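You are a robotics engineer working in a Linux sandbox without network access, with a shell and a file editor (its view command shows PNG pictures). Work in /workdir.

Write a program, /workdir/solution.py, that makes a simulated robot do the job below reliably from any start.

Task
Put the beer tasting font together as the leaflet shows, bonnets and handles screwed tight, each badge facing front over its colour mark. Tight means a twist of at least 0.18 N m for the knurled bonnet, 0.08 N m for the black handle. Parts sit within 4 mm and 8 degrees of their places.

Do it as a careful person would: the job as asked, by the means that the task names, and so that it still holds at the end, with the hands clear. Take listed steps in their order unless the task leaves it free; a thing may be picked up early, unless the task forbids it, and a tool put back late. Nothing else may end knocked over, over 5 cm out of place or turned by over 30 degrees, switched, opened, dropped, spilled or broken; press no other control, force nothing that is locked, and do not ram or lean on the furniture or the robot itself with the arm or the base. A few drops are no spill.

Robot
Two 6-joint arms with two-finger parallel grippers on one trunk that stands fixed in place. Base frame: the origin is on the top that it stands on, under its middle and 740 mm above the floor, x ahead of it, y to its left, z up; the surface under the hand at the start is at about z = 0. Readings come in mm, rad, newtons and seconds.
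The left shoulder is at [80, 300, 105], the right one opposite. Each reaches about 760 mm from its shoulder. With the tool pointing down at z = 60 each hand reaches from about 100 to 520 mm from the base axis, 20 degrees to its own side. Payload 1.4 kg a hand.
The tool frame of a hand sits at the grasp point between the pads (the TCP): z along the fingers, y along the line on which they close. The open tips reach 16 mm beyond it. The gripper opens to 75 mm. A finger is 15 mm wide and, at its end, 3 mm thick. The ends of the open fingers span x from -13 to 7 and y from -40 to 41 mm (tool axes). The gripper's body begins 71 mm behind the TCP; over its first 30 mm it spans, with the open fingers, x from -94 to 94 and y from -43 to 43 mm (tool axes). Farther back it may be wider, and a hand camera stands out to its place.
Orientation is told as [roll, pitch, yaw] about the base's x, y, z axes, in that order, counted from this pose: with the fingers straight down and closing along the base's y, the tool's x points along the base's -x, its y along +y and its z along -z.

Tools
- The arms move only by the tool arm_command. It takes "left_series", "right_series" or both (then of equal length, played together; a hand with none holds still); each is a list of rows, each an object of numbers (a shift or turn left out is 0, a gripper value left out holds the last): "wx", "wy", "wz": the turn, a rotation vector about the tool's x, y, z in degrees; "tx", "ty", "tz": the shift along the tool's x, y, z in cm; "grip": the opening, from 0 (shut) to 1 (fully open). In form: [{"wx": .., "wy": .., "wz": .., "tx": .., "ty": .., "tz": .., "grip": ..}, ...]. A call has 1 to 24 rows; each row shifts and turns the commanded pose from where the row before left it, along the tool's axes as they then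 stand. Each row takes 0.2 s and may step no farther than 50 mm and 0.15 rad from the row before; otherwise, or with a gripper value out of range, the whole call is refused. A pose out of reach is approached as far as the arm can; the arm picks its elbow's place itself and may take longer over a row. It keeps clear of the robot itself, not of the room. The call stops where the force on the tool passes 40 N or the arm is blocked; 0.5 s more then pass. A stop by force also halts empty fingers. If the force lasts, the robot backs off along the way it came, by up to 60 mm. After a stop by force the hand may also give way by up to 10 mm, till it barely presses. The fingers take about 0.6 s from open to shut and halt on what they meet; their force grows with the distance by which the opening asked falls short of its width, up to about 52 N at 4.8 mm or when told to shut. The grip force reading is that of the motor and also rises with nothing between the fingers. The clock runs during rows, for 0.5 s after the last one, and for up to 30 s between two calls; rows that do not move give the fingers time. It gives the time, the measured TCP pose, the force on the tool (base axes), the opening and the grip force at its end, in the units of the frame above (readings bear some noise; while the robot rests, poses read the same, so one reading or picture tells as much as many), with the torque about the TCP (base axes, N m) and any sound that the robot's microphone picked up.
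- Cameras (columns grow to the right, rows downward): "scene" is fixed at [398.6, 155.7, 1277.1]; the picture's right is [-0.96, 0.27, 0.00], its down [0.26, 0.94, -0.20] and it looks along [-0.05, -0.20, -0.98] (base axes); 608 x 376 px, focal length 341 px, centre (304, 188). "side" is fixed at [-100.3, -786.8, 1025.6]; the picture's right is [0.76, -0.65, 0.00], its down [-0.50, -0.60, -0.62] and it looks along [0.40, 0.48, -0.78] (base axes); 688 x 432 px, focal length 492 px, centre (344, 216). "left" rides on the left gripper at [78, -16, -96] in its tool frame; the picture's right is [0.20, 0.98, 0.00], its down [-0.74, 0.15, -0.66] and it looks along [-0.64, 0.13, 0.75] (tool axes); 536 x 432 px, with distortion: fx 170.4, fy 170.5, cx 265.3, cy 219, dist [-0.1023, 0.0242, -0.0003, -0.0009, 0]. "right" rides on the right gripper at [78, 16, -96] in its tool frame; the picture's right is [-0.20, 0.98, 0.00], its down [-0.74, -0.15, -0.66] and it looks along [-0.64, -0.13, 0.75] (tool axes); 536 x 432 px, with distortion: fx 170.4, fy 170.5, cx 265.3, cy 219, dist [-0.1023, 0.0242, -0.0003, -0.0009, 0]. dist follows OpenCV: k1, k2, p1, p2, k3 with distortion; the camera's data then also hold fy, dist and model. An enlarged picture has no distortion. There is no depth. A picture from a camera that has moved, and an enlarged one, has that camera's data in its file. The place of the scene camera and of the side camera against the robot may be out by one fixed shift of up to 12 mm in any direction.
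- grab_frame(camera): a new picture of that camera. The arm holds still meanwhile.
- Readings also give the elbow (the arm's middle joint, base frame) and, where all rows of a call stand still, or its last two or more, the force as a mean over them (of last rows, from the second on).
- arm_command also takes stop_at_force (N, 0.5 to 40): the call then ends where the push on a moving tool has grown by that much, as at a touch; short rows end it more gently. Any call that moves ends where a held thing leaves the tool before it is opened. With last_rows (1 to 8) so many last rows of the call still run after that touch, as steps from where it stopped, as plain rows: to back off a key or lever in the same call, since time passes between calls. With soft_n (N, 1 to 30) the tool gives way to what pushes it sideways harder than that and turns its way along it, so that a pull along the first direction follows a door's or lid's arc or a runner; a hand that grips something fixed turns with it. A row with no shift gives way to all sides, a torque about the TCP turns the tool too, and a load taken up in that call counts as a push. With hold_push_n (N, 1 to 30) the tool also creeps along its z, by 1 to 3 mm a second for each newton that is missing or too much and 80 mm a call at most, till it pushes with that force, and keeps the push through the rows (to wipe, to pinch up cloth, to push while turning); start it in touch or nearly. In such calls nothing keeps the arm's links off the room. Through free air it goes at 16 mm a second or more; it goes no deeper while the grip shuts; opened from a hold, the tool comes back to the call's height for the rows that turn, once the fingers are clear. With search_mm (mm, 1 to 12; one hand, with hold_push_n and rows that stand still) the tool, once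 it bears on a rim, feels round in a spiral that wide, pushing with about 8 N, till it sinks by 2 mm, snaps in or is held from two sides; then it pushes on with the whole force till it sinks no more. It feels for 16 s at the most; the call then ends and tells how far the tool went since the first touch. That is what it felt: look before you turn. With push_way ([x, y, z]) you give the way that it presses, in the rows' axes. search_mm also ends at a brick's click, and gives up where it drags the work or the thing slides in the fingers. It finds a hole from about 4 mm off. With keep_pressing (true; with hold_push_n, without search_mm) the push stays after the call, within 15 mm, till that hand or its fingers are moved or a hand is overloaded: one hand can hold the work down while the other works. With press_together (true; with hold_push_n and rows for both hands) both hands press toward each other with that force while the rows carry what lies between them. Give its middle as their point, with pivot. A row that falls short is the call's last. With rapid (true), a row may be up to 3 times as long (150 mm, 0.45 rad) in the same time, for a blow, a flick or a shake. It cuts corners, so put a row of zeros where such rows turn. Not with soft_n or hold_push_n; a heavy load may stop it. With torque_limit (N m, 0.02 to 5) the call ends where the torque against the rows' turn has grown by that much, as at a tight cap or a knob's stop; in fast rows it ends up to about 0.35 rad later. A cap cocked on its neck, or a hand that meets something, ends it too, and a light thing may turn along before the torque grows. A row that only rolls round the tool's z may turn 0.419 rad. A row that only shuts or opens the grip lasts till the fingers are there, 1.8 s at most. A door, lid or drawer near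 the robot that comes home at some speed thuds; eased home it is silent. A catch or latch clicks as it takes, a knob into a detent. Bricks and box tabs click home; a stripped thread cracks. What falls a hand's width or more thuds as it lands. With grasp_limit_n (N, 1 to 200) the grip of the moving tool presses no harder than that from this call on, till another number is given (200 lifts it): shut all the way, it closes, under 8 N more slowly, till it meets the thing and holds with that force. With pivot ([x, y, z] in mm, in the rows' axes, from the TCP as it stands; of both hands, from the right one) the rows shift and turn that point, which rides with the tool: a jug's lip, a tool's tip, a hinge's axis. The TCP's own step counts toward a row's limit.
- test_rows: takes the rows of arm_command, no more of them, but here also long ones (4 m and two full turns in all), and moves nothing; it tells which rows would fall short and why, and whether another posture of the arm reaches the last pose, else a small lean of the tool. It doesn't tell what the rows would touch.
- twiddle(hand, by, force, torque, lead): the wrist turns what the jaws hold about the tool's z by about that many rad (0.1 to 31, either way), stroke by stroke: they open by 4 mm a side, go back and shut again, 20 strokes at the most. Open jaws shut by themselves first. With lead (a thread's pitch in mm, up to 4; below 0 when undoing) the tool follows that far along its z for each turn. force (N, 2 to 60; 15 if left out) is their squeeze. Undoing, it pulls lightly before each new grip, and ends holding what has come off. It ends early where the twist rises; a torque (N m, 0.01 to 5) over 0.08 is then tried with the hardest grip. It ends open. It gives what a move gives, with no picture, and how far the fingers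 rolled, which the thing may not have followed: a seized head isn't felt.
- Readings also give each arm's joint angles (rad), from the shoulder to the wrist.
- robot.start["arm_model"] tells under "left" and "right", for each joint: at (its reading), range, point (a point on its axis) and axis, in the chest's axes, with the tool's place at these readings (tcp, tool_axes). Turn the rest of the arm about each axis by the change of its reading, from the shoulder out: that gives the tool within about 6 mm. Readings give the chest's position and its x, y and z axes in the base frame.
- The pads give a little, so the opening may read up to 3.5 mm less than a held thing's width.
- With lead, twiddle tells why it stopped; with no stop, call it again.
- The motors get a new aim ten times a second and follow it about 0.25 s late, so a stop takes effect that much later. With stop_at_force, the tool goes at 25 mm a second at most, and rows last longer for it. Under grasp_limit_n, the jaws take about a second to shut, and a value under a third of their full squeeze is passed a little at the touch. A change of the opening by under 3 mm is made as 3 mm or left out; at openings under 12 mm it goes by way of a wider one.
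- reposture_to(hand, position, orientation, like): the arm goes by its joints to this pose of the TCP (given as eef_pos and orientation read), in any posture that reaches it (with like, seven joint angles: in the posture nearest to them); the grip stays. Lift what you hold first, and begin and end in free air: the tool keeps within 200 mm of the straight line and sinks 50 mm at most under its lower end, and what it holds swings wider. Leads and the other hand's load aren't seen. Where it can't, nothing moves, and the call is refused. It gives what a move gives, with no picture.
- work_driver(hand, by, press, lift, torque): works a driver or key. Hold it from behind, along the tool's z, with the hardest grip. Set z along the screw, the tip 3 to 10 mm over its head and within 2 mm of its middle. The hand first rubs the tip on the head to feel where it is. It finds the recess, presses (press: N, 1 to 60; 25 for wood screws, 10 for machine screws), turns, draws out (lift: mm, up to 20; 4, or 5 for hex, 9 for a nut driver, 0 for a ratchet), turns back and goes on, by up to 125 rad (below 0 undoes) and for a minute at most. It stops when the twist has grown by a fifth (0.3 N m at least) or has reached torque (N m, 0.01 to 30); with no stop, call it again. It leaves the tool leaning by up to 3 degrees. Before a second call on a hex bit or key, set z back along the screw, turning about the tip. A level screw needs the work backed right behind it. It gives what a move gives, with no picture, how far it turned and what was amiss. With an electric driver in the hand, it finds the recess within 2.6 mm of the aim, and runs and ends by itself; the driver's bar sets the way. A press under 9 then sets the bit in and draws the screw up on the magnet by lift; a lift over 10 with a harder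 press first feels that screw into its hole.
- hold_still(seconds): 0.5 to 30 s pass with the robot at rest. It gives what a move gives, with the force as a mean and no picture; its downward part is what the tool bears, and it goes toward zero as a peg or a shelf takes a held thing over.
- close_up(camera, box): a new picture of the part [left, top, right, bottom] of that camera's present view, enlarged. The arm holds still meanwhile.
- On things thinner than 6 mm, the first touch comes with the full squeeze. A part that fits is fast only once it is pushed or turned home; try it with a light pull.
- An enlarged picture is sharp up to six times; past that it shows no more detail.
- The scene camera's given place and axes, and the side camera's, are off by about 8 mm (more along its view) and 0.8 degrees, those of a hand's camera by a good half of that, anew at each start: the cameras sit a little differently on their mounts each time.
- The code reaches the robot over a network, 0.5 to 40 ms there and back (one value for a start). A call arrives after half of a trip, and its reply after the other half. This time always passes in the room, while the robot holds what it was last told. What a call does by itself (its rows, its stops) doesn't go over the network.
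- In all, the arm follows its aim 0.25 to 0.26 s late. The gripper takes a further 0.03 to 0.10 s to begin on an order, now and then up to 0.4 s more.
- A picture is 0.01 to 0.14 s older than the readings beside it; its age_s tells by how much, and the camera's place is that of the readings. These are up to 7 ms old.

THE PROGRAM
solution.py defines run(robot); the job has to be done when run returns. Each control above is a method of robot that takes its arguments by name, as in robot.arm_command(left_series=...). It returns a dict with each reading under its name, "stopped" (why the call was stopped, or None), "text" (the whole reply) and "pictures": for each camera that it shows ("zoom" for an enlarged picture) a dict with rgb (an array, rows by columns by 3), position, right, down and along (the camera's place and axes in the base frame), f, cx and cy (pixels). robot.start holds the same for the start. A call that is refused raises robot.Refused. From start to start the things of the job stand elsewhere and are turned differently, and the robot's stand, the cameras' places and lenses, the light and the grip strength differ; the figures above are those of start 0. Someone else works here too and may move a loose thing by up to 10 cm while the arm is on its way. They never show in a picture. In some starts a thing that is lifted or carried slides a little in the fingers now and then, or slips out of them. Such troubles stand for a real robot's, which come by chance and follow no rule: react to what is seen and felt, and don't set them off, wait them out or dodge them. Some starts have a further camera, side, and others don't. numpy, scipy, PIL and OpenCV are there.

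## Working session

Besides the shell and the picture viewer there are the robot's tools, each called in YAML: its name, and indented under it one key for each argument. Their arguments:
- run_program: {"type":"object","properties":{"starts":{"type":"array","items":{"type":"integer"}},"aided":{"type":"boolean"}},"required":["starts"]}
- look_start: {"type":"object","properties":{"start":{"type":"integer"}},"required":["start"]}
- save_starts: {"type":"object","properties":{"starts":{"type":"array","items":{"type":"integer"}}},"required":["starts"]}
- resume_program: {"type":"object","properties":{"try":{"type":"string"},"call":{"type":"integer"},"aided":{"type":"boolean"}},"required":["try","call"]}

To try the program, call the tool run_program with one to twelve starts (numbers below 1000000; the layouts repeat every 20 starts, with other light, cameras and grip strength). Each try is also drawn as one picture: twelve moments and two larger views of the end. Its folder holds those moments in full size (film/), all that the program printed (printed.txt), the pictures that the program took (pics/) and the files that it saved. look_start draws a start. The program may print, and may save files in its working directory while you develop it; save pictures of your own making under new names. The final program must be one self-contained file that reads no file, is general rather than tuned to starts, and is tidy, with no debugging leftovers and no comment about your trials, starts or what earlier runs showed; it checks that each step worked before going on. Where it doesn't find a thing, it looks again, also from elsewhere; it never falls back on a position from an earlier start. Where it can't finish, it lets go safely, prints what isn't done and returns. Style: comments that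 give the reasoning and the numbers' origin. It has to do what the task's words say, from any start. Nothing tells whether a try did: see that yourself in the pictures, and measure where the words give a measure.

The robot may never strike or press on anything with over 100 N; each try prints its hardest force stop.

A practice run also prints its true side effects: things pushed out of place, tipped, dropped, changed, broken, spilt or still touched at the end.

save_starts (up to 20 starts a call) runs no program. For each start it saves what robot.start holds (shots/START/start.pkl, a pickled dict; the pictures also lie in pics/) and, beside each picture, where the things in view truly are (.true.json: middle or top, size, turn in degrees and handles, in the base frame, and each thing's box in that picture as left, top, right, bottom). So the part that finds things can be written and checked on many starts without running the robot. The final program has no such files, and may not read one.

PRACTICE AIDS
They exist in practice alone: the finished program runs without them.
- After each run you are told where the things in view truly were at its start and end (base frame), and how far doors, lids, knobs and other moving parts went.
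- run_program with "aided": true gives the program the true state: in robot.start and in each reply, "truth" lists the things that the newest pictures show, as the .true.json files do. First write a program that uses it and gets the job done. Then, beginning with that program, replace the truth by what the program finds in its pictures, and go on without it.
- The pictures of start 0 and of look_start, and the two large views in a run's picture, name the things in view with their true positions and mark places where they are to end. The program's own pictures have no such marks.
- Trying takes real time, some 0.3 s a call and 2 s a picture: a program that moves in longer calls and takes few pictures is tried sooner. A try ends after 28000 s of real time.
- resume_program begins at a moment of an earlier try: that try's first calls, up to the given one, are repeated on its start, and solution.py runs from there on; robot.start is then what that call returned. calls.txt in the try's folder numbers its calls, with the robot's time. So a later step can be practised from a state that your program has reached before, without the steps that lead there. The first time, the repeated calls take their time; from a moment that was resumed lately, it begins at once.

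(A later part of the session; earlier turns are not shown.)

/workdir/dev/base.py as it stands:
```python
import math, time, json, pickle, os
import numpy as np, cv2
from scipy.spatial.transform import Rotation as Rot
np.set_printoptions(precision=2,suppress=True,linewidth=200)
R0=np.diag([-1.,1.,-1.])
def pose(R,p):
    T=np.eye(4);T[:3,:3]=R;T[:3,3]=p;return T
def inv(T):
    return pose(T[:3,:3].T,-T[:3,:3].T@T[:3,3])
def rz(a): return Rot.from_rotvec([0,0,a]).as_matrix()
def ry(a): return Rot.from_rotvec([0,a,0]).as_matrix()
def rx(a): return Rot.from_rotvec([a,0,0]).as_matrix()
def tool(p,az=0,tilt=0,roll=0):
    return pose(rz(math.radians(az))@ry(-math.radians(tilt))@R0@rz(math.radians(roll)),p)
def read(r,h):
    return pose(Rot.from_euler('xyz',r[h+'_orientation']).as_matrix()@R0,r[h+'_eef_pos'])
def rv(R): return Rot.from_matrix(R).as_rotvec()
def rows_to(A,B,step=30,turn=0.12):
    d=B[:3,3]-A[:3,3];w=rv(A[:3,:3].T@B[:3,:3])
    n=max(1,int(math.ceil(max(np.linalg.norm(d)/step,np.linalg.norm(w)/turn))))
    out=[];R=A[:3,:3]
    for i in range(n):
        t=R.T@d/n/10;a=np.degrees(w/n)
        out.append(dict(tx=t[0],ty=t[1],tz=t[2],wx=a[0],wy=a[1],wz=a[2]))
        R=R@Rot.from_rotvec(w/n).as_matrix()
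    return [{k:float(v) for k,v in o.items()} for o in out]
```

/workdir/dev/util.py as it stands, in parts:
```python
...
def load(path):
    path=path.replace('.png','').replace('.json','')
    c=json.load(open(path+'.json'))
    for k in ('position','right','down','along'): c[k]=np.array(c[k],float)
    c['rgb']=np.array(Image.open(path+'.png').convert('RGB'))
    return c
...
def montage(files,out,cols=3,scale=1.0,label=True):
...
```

```bash
cd /workdir; cat >> dev/base.py <<'E'
BASE={'left':np.array([60.,300.,105.]),'right':np.array([60.,-300.,105.])}
LIM=np.array([[-2.5,2.5],[-1.536,2.059],[0.035,3.054],[-1.536,1.536],[-1.536,1.536],[-2.059,2.059]])
def fk(h,q):
    R=rz(q[0]);p=BASE[h]+R@[20,0,0]
    R=R@ry(q[1]);p=p+R@[0,0,264]
    R=R@ry(q[2]);p=p+R@[-60,0,245]
    R=R@ry(q[3]);p=p+R@[0,0,74]
    R=R@rx(q[4])@rz(q[5])
    return pose(R,p+R@[44,0,166.3])
def ik(h,T):
    R=T[:3,:3];W=T[:3,3]-R@[44,0,166.3]-BASE[h]
    q0=math.atan2(W[1],W[0]);R1=rz(q0).T@R;z=R1[:,2]
    q4=-math.asin(np.clip(z[1],-1,1));s=math.atan2(z[0],z[2])%(2*math.pi)
    M=(ry(s)@rx(q4)).T@R1;q5=math.atan2(M[1,0],M[0,0])
    r=math.hypot(W[0],W[1])-20-74*math.sin(s);zz=W[2]-74*math.cos(s)
    L=math.hypot(60,245);c=(r*r+zz*zz-264**2-L*L)/(2*264*L)
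    if abs(c)>1: return None
    e=math.acos(c);q1=math.atan2(r,zz)-math.atan2(L*math.sin(e),264+L*math.cos(e))
    q2=e+math.atan2(60,245)
    return np.array([q0,q1,q2,s-q1-q2,q4,q5])
def margin(h,T):
    q=ik(h,T)
    if q is None: return -1
    return min((q-LIM[:,0]).min(),(LIM[:,1]-q).min(),q[2]-0.24-0.25)
def joints(r,h):
    a=r[h+'_joint angles'];s=-1 if h=='left' else 1
    return np.array([s*a[0],a[1],a[3],a[4],s*(a[5]-math.pi/2),s*a[6]])
E
python3 - <<'E'
exec(open('dev/base.py').read())
s=pickle.load(open('shots/2/start.pkl','rb'))
for h in BASE:
    T=read(s,h);print(ik(h,T),joints(s,h),fk(h,joints(s,h))[:3,3],T[:3,3])
# reach map
for z in (195,230,270):
  print('z',z)
  for r in (300,350,400,450,500,550,600,650,700):
    out=[]
    for tilt in (0,10,15,20,25,30,40,50,60,75,90):
        ok=[a for a in range(-120,121,2) if margin('right',tool([60+r,-300,z],a,tilt))>0.03]
        out.append(f"{tilt}:"+(f"{min(ok)}..{max(ok)}"+('' if len(ok)==(max(ok)-min(ok))//2+1 else '*') if ok else '-'))
    print(r,' '.join(out))
E
```

```text
[-0.01  0.44  1.31  1.41  0.01 -0.01] [-0.01  0.44  1.31  1.41  0.   -0.01] [396.46 296.54 120.39] [396.5 296.7 120.6]
[-0.84  0.09  1.73  1.32  0.   -0.84] [-0.84  0.09  1.74  1.32  0.   -0.84] [ 212.07 -521.58  125.17] [ 212.4 -521.5  125.3]
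z 195
300 0:- 10:-48..48 15:-62..62 20:-68..68 25:-70..70 30:-72..72 40:-72..72 50:-70..70 60:-68..68 75:-62..62 90:-52..52
350 0:- 10:- 15:-52..52 20:-62..62 25:-66..66 30:-70..70 40:-72..72 50:-72..72 60:-70..70 75:-66..66 90:-56..56
400 0:- 10:- 15:-14..14 20:-48..48 25:-58..58 30:-64..64 40:-68..68 50:-70..70 60:-70..70 75:-70..70 90:-60..60
450 0:- 10:- 15:- 20:- 25:-40..40 30:-52..52 40:-62..62 50:-68..68 60:-70..70 75:-70..70 90:-64..64
500 0:- 10:- 15:- 20:- 25:- 30:-6..6 40:-48..48 50:-60..60 60:-66..66 75:-70..70 90:-66..66
550 0:- 10:- 15:- 20:- 25:- 30:- 40:-10..10 50:-44..44 60:-56..56 75:-64..64 90:-68..68
600 0:- 10:- 15:- 20:- 25:- 30:- 40:- 50:-12..12 60:-40..40 75:-58..58 90:-70..70
650 0:- 10:- 15:- 20:- 25:- 30:- 40:- 50:- 60:-8..8 75:-44..44 90:-60..60
700 0:- 10:- 15:- 20:- 25:- 30:- 40:- 50:- 60:- 75:-20..20 90:-42..42
z 230
300 0:- 10:- 15:-6..6 20:-42..42 25:-52..52 30:-58..58 40:-62..62 50:-64..64 60:-64..64 75:-60..60 90:-52..52
350 0:- 10:- 15:- 20:-32..32 25:-48..48 30:-56..56 40:-62..62 50:-66..66 60:-66..66 75:-64..64 90:-56..56
400 0:- 10:- 15:- 20:- 25:-36..36 30:-48..48 40:-60..60 50:-64..64 60:-66..66 75:-68..68 90:-60..60
450 0:- 10:- 15:- 20:- 25:- 30:-32..32 40:-52..52 50:-62..62 60:-66..66 75:-68..68 90:-64..64
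500 0:- 10:- 15:- 20:- 25:- 30:- 40:-32..32 50:-52..52 60:-60..60 75:-68..68 90:-66..66
550 0:- 10:- 15:- 20:- 25:- 30:- 40:- 50:-32..32 60:-48..48 75:-62..62 90:-68..68
600 0:- 10:- 15:- 20:- 25:- 30:- 40:- 50:- 60:-30..30 75:-52..52 90:-70..70
650 0:- 10:- 15:- 20:- 25:- 30:- 40:- 50:- 60:- 75:-38..38 90:-56..56
700 0:- 10:- 15:- 20:- 25:- 30:- 40:- 50:- 60:- 75:- 90:-36..36
z 270
300 0:- 10:- 15:- 20:- 25:-20..20 30:-38..38 40:-50..50 50:-56..56 60:-58..58 75:-58..58 90:-52..52
350 0:- 10:- 15:- 20:- 25:-2..2 30:-34..34 40:-52..52 50:-58..58 60:-62..62 75:-62..62 90:-56..56
400 0:- 10:- 15:- 20:- 25:- 30:-22..22 40:-48..48 50:-58..58 60:-62..62 75:-64..64 90:-60..60
450 0:- 10:- 15:- 20:- 25:- 30:- 40:-38..38 50:-52..52 60:-60..60 75:-66..66 90:-64..64
500 0:- 10:- 15:- 20:- 25:- 30:- 40:- 50:-38..38 60:-52..52 75:-64..64 90:-66..66
550 0:- 10:- 15:- 20:- 25:- 30:- 40:- 50:- 60:-38..38 75:-58..58 90:-68..68
600 0:- 10:- 15:- 20:- 25:- 30:- 40:- 50:- 60:-8..8 75:-46..46 90:-68..68
650 0:- 10:- 15:- 20:- 25:- 30:- 40:- 50:- 60:- 75:-26..26 90:-50..50
700 0:- 10:- 15:- 20:- 25:- 30:- 40:- 50:- 60:- 75:- 90:-28..28
```

```bash
cd /workdir; cat >> dev/base.py <<'E'
class Arm:
    def __init__(s,robot,h):
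        s.robot=robot;s.h=h;s.r=robot.start;s.cmd=read(s.r,h);s.log=[]
    def send(s,rows,**k):
        for i in range(0,len(rows),24):
            s.r=s.robot.arm_command(**{s.h+'_series':rows[i:i+24]},**k)
            if s.r['stopped']: print('STOP',s.r['stopped']);break
        return s.r
    def go(s,*Ts,grip=None,step=40,turn=0.14,rest=0,**k):
        rows=[]
        for T in Ts:
            if margin(s.h,T)<0: print('unreach',T[:3,3],ik(s.h,T))
            rows+=rows_to(s.cmd,T,step,turn);s.cmd=T.copy()
        if grip is not None: rows[0]['grip']=grip
        return s.send(rows+[{}]*rest,**k)
    def T(s): return read(s.r,s.h)
    def shot(s,box=None,cam=None):
        cam=cam or s.h
        r=s.robot.grab_frame(camera=cam) if box is None else s.robot.close_up(camera=cam,box=[int(b) for b in box])
        p=list(r['pictures'].values())[0];p['q']=joints(s.r,s.h);p['T']=s.T();p['hand']=s.h;p['cam']=cam;p['truth']=r.get('truth');p['width']=s.r[s.h+'_gripper_width']
        s.log.append(p);return p
def project(c,P):
    P=np.atleast_2d(P)-c['position'];z=P@c['along'];x=P@c['right']/z;y=P@c['down']/z
    if c.get('dist') is not None:
        k1,k2,p1,p2,k3=c['dist'];r2=x*x+y*y;g=1+k1*r2+k2*r2*r2+k3*r2**3
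        x,y=x*g+2*p1*x*y+p2*(r2+2*x*x),y*g+p1*(r2+2*y*y)+2*p2*x*y
    return np.stack([c['cx']+c['f']*x,c['cy']+c.get('fy',c['f'])*y],1)
E
cat > dev/e2.py <<'E'
def run(robot):
    L=Arm(robot,'left');R=Arm(robot,'right')
    def look(A,T,targets=()):
        A.go(T,rest=2);print(A.h,T[:3,3],A.T()[:3,3],np.degrees(rv(T[:3,:3].T@A.T()[:3,:3])))
        p=A.shot()
        for P,z in targets:
            u,v=project(p,P)[0];w,h=268/z,216/z
            u=min(max(u,w),536-w);v=min(max(v,h),432-h)
            A.shot([u-w,v-h,u+w,v+h])
    R.go(tool([270,-370,170],0,10))
    look(R,tool([250,-340,200],0,25),[([337,-390,48],2.5)])
    look(R,tool([260,-200,260],20,35),[([400,-145,190],2),([352,-145,180],5),([445,-145,200],5),([370,-145,10],2)])
    look(R,tool([320,-145,240],0,45),[([352,-145,180],3)])
    look(R,tool([320,-145,200],0,45),[([352,-145,160],2)])
    R.go(tool([270,-145,200],0,30))
    look(R,tool([270,-145,100],0,10),[([330,-145,10],1.5)])
    R.go(tool([250,-200,170],0,10),tool([250,-370,170],0,10))
    look(L,tool([380,200,130],-30,10),[([430,100,20],2.5),([359,50,43],6),([357,95,21],6),([354,139,18],6)])
    look(L,tool([330,100,90],0,45),[([359,50,43],4),([357,95,21],4)])
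    look(L,tool([330,280,120],0,0),[([361,325,11],1.5)])
    pickle.dump(L.log+R.log,open('log.pkl','wb'))
E
cat dev/base.py dev/e2.py > solution.py
```

```text
(no output)
```

run_program:
  starts: [0]
  aided: true

```text
start 0: the program ran to its end; ended at 18 s after 34 calls; force stops 1, the hardest at 40 N; side effects: none; picture: runs/004_start0/film.png
truly, at the start (base frame, mm): ball pin middle [359.0, 50.0, 43.0], turned -86.0 degrees; nylon washer middle [357.0, 95.0, 21.0], turned -86.0 degrees; yellow beer badge middle [338.0, -428.0, 48.0], turned -89.0 degrees; ball pin middle [434.0, 55.0, 43.0], turned -86.0 degrees; nylon washer middle [432.0, 100.0, 21.0], turned -86.0 degrees; blue beer badge middle [413.0, -427.0, 48.0], turned -89.0 degrees; ball pin middle [509.0, 60.0, 43.0], turned -86.0 degrees; nylon washer middle [506.0, 105.0, 21.0], turned -86.0 degrees; red beer badge middle [263.0, -429.0, 48.0], turned -89.0 degrees; narrow drip tray middle [361.0, 325.0, 11.0], turned 136.0 degrees; drip grid middle [372.0, -618.0, 7.0], turned -114.0 degrees; knurled bonnet middle [354.0, 139.0, 18.0], turned -86.0 degrees; black handle middle [262.0, -356.0, 48.0], turned -89.0 degrees; knurled bonnet middle [411.0, 161.0, 18.0], turned -167.0 degrees; black handle middle [337.0, -355.0, 48.0], turned -89.0 degrees; knurled bonnet middle [504.0, 149.0, 18.0], turned -86.0 degrees
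truly, at the end (base frame, mm): ball pin middle [359.0, 50.0, 43.0], turned -86.0 degrees; nylon washer middle [357.0, 95.0, 21.0], turned -86.0 degrees; yellow beer badge middle [338.0, -428.0, 48.0], turned -89.0 degrees; ball pin middle [434.0, 55.0, 43.0], turned -86.0 degrees; nylon washer middle [432.0, 100.0, 21.0], turned -86.0 degrees; blue beer badge middle [413.0, -427.0, 48.0], turned -89.0 degrees; ball pin middle [509.0, 60.0, 43.0], turned -86.0 degrees; nylon washer middle [506.0, 105.0, 21.0], turned -86.0 degrees; red beer badge middle [263.0, -429.0, 48.0], turned -89.0 degrees; narrow drip tray middle [361.0, 325.0, 11.0], turned 136.0 degrees; drip grid middle [372.0, -618.0, 7.0], turned -114.0 degrees; knurled bonnet middle [354.0, 139.0, 18.0], turned -86.0 degrees; black handle middle [262.0, -356.0, 48.0], turned -89.0 degrees; knurled bonnet middle [411.0, 161.0, 18.0], turned -167.0 degrees; black handle middle [337.0, -355.0, 48.0], turned -89.0 degrees; knurled bonnet middle [504.0, 149.0, 18.0], turned -86.0 degrees
right [ 250. -340.  200.] [ 248.5 -341.2  199.1] [0.31 0.08 0.05]
right [ 260. -200.  260.] [ 258.2 -197.5  258.3] [0.12 0.22 0.  ]
right [ 320. -145.  240.] [ 319.5 -145.   240.2] [-0.28  0.31 -0.28]
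right [ 320. -145.  200.] [ 319.8 -145.   203.6] [-0.37  0.02 -0.08]
STOP stopped in row 5 (right hand): the force on the tool passed its limit at 40 N (the readings are from after the stop); the commanded pose is now the measured one
right [ 270. -145.  100.] [ 267.6 -144.6  110.1] [-0.32 -2.03 -0.17]
left [380. 200. 130.] [379.6 203.2 129.3] [-0.03  0.49 -0.2 ]
left [330. 100.  90.] [331.5 101.6  87.9] [ 0.11  0.37 -0.  ]
left [330. 280. 120.] [328.7 278.4 118.9] [-0.17 -0.17  0.11]
```

```bash
cd /workdir; ls runs/004_start0/pics | grep png | tr '\n' ' '; python3 - <<'E'
import sys; sys.path.insert(0,'dev')
from util import *
fs=sorted(glob.glob('runs/004_start0/pics/*.png'))[4:]
montage(fs[:12],'pics/m1.png',3); montage(fs[12:],'pics/m2.png',3)
E
```

```text
000_left.png 000_right.png 000_scene.png 000_side.png 003_right.png 004_zoom.png 006_right.png 007_zoom.png 008_zoom.png 009_zoom.png 010_zoom.png 013_right.png 014_zoom.png 016_right.png 017_zoom.png 020_right.png 021_zoom.png 025_left.png 026_zoom.png 027_zoom.png 028_zoom.png 029_zoom.png 031_left.png 032_zoom.png 033_zoom.png 036_left.png 037_zoom.png 
```

View /workdir/pics/m1.png

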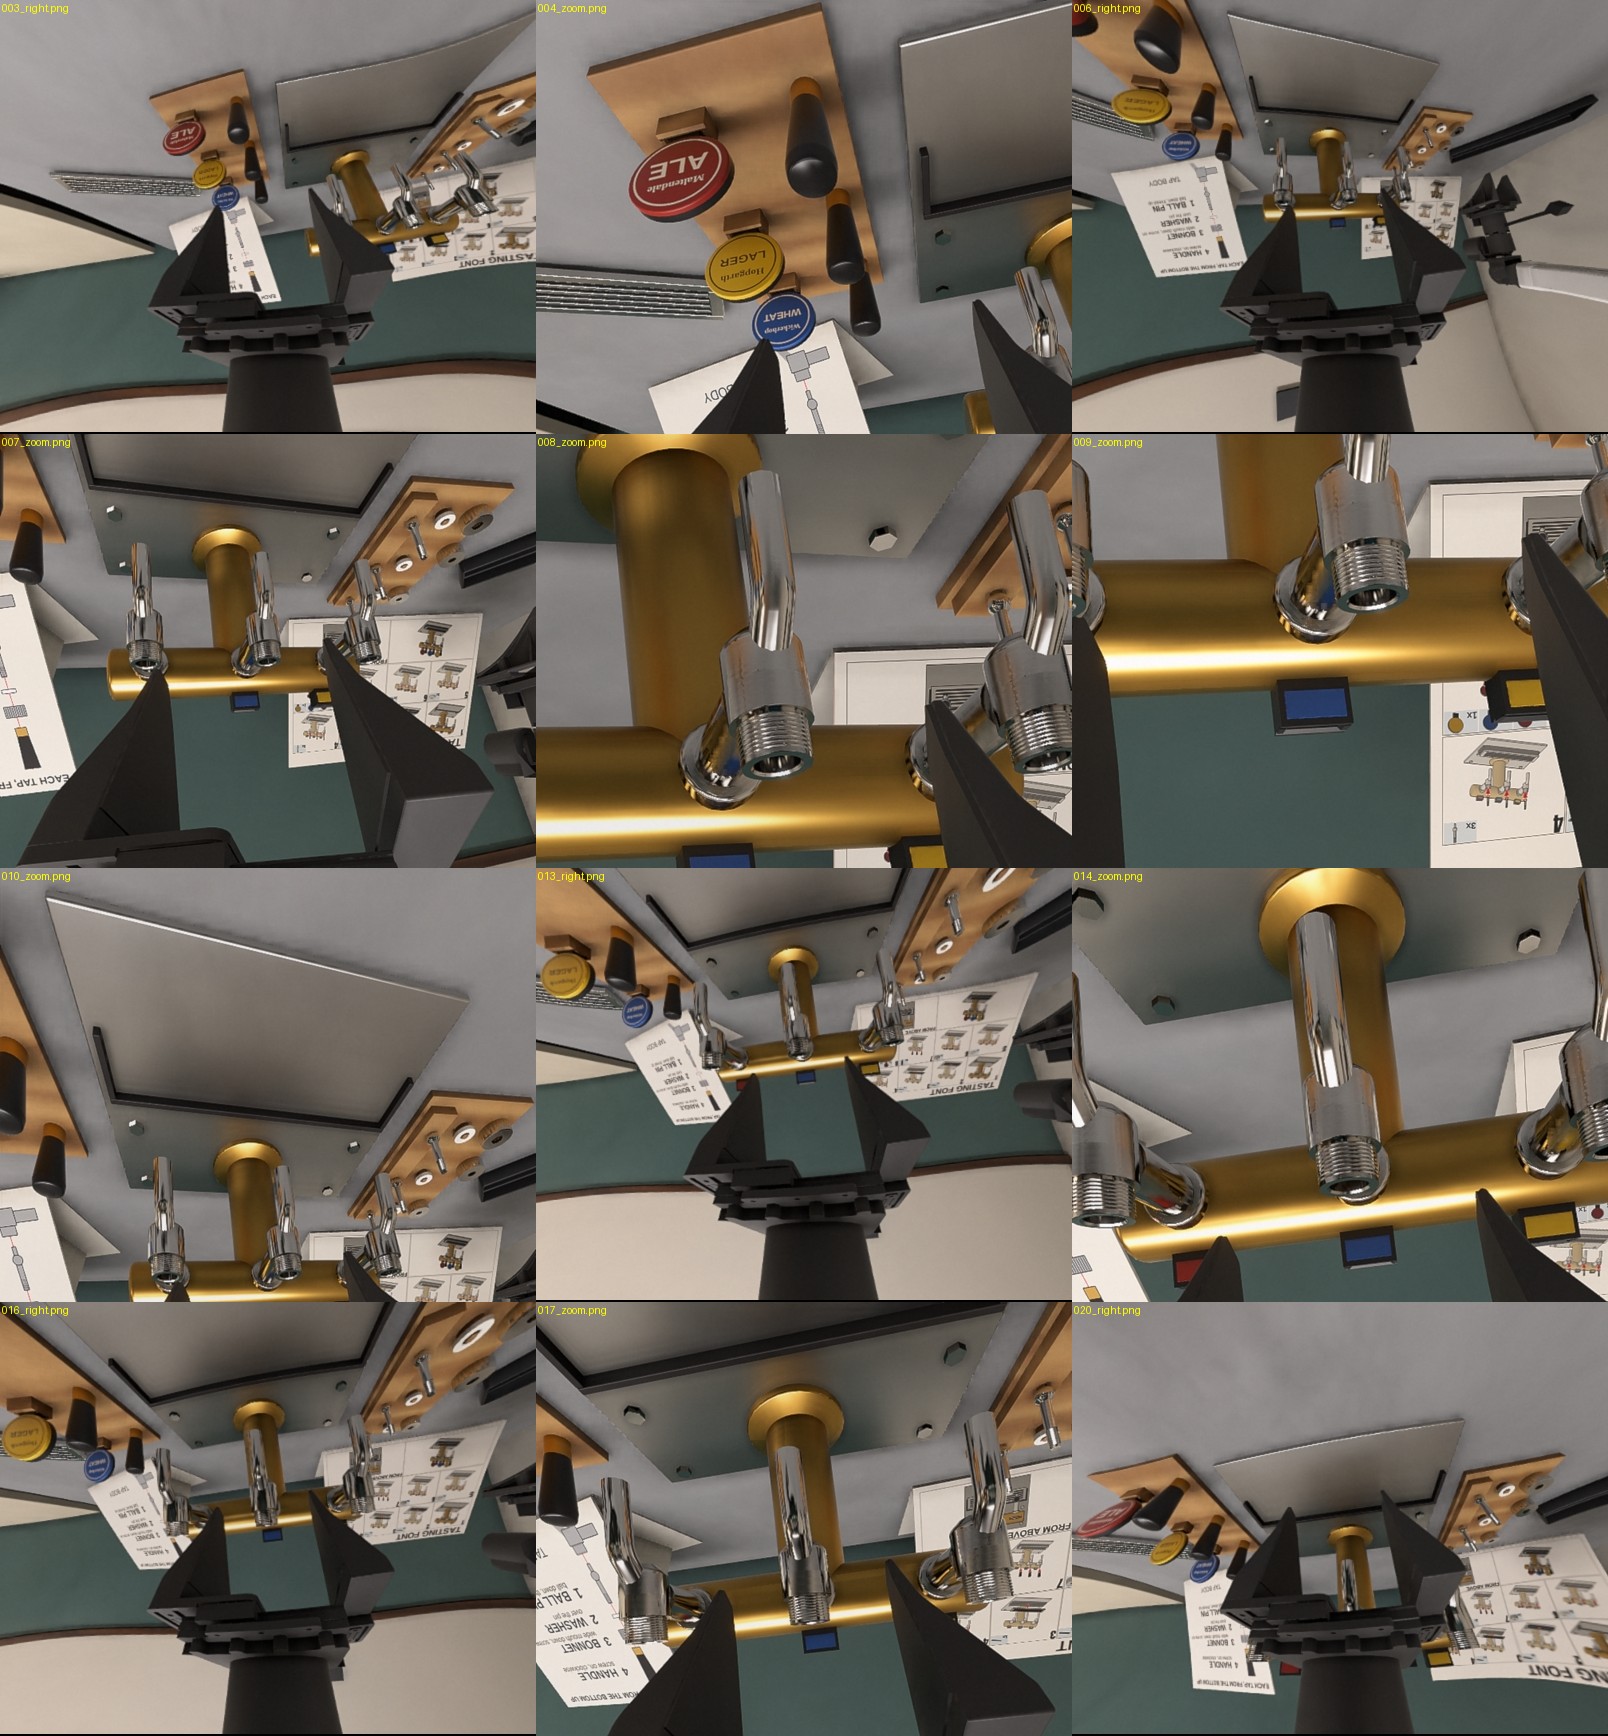

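View /workdir/pics/m2.png

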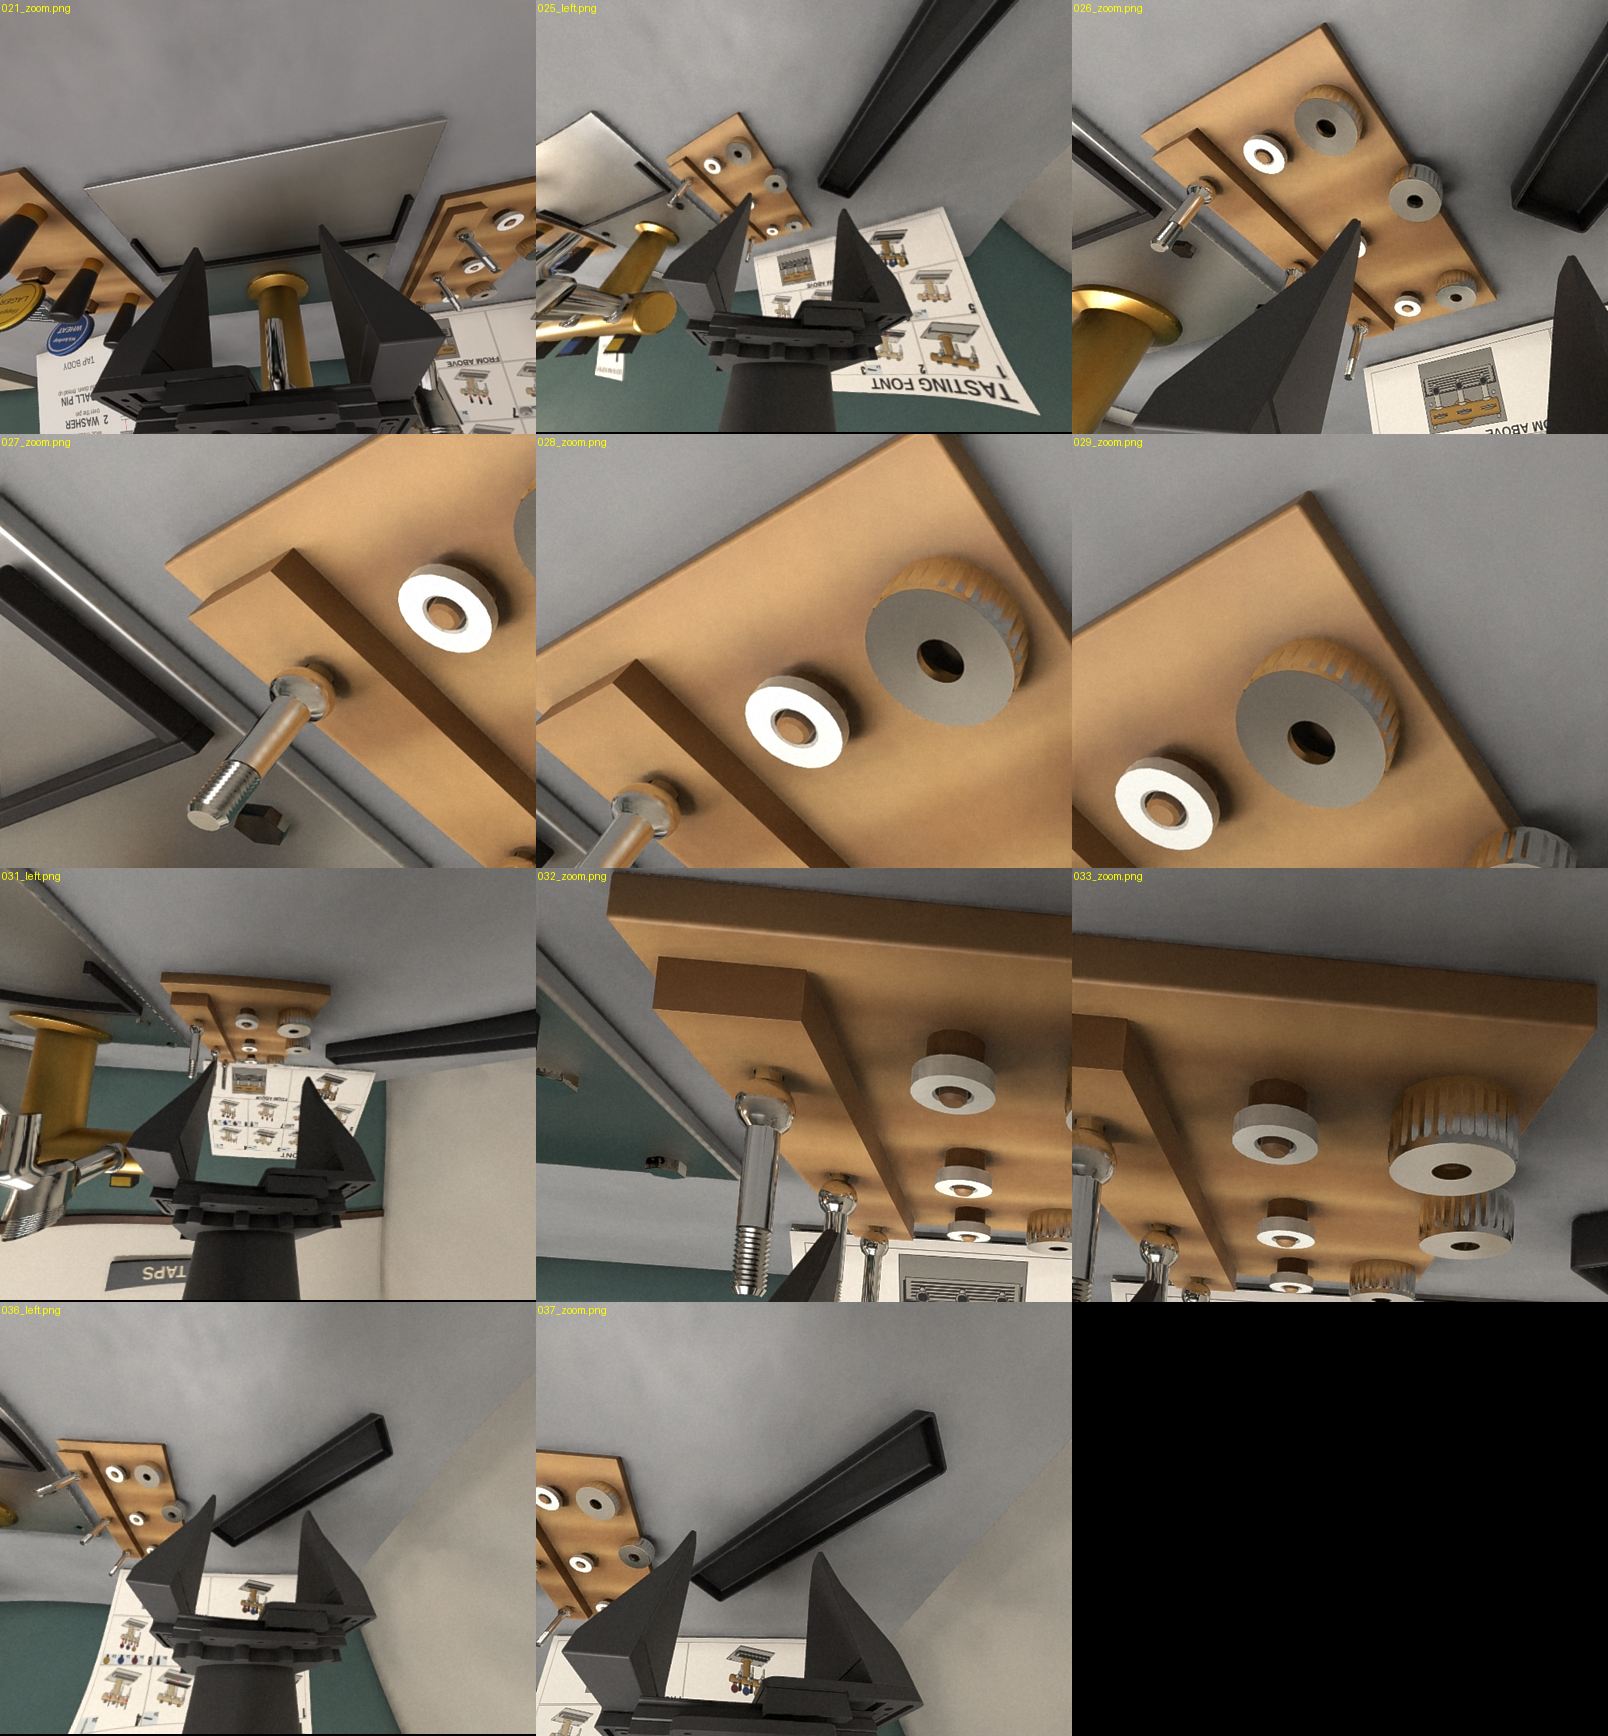

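```bash
cd /workdir; python3 - <<'E'
exec(open('dev/base.py').read())
import sys; sys.path.insert(0,'dev')
from util import *
ims=[]
for i in range(20):
    s=pickle.load(open(f'shots/{i}/start.pkl','rb'))
    o=[]
    for h in BASE:
        c=s['pictures'][h];C=inv(read(s,h))@pose(np.stack([c['right'],c['down'],c['along']],1),c['position'])
        o.append(f"{C[:3,3]} {C[:3,2]} f{c['f']} {c['cx']},{c['cy']} {c['dist'][:2]} {c['rgb'].shape[:2]}")
    if i<8: print(i,*o)
    if i<12: ims.append(s['pictures']['left']['rgb'][150:400,100:420])
montage(ims,'pics/m1.png',4)
E
```

```text
0 [ 78.97 -15.49 -97.11] [-0.64  0.13  0.76] f170.4 265.3,219.0 [-0.1   0.02] (432, 536) [ 77.38  15.93 -96.41] [-0.64 -0.13  0.76] f170.4 265.3,219.0 [-0.1   0.02] (432, 536)
1 [ 77.67 -15.59 -97.28] [-0.64  0.13  0.76] f170.4 265.3,219.0 [-0.1   0.02] (432, 536) [ 78.67  15.48 -96.56] [-0.64 -0.13  0.75] f170.4 265.3,219.0 [-0.1   0.02] (432, 536)
2 [ 79.2  -15.63 -97.27] [-0.64  0.13  0.75] f170.4 265.3,219.0 [-0.1   0.02] (432, 536) [ 77.27  15.51 -96.73] [-0.64 -0.13  0.75] f170.4 265.3,219.0 [-0.1   0.02] (432, 536)
3 [ 77.68 -15.39 -97.49] [-0.64  0.13  0.75] f170.4 265.3,219.0 [-0.1   0.02] (432, 536) [ 78.91  15.34 -96.77] [-0.64 -0.13  0.75] f170.4 265.3,219.0 [-0.1   0.02] (432, 536)
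4 [ 79.15 -15.84 -97.21] [-0.64  0.13  0.75] f170.4 265.3,219.0 [-0.1   0.02] (432, 536) [ 77.26  15.83 -96.25] [-0.64 -0.13  0.75] f170.4 265.3,219.0 [-0.1   0.02] (432, 536)
5 [ 77.51 -16.54 -97.09] [-0.64  0.13  0.75] f170.4 265.3,219.0 [-0.1   0.02] (432, 536) [ 78.97  16.29 -96.98] [-0.64 -0.13  0.75] f170.4 265.3,219.0 [-0.1   0.02] (432, 536)
6 [ 78.   -16.94 -97.1 ] [-0.64  0.13  0.75] f170.4 265.3,219.0 [-0.1   0.02] (432, 536) [ 78.57  17.23 -96.57] [-0.64 -0.13  0.75] f170.4 265.3,219.0 [-0.1   0.02] (432, 536)
7 [ 79.07 -15.89 -97.12] [-0.64  0.13  0.75] f170.4 265.3,219.0 [-0.1   0.02] (432, 536) [ 77.5   15.94 -96.28] [-0.64 -0.13  0.75] f170.4 265.3,219.0 [-0.1   0.02] (432, 536)
```

View /workdir/pics/m1.png

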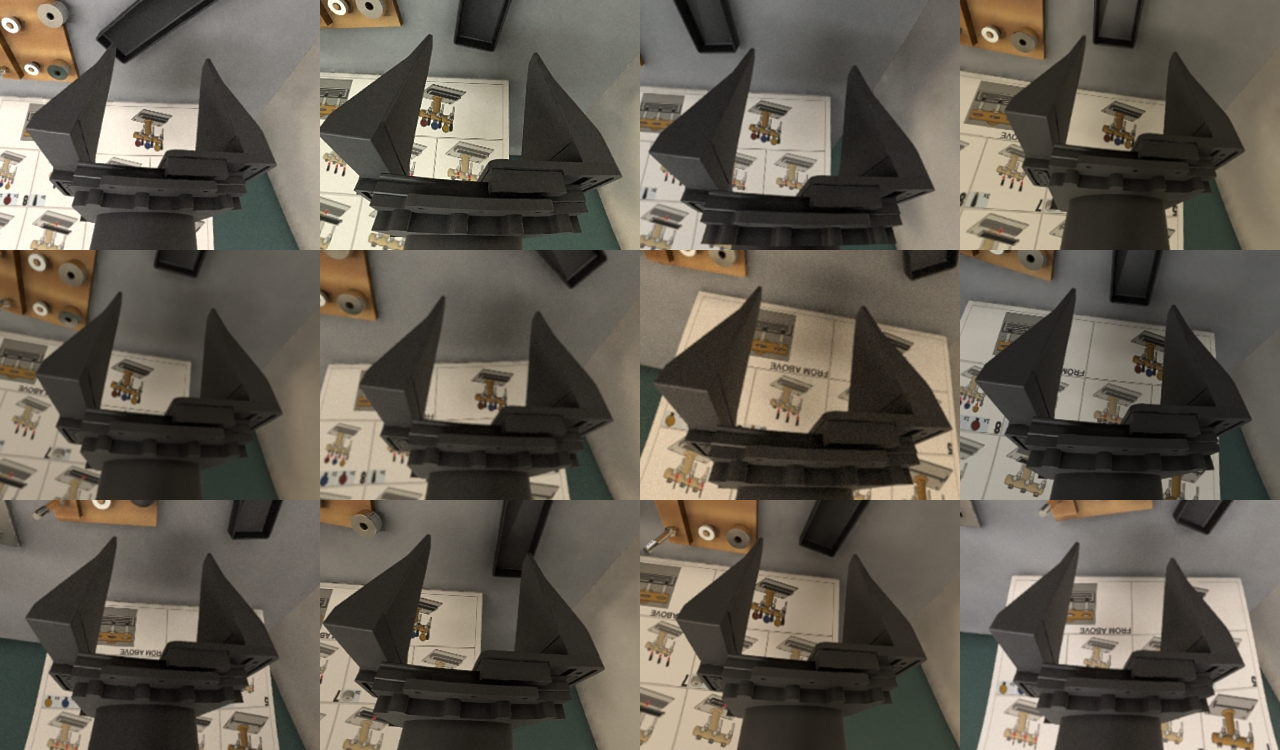

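```bash
cd /workdir; cat > dev/e3.py <<'E'
def run(robot):
    t0=time.time()
    L=Arm(robot,'left');R=Arm(robot,'right')
    def zoom(A,P,z):
        p=A.shot() if not A.log else A.log[0]
        T=A.T();C=inv(p['T'])@pose(np.stack([p['right'],p['down'],p['along']],1),p['position']);C=T@C
        c=dict(p,right=C[:3,0],down=C[:3,1],along=C[:3,2],position=C[:3,3])
        u,v=project(c,P)[0];w,h=268/z,216/z
        u=min(max(u,w),536-w);v=min(max(v,h),432-h)
        return A.shot([u-w,v-h,u+w,v+h])
    for A,s in ((L,1),(R,-1)):
        A.go(tool([300,s*300,150],0,0),tool([200,s*170,110],-s*60,-10),rest=1)
        A.shot()
        for g in (1,0.6,0.25,0):
            A.send([dict(grip=g),{}]);print(A.r[A.h+'_gripper_width'])
            zoom(A,(A.T()@[0,0,-15,1])[:3],3)
        A.shot()
        A.send([dict(grip=1)])
        A.go(tool([270,s*300,150],0,0))
    if abs(robot.start['left_eef_pos'][0]-397.5)<0.05:
        R.go(tool([170,-130,110],0,0),rest=1)
        L.go(tool([200,150,150],-70,30),tool([170,10,130],-90,45),rest=1)
        L.shot();zoom(L,R.T()[:3,3]+[0,0,20],3);zoom(L,R.T()[:3,3]+[0,0,100],1.5)
    pickle.dump(L.log+R.log,open('log.pkl','wb'))
    print(t0,time.time())
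E
cat dev/base.py dev/e3.py > solution.py
```

```text
(no output)
```

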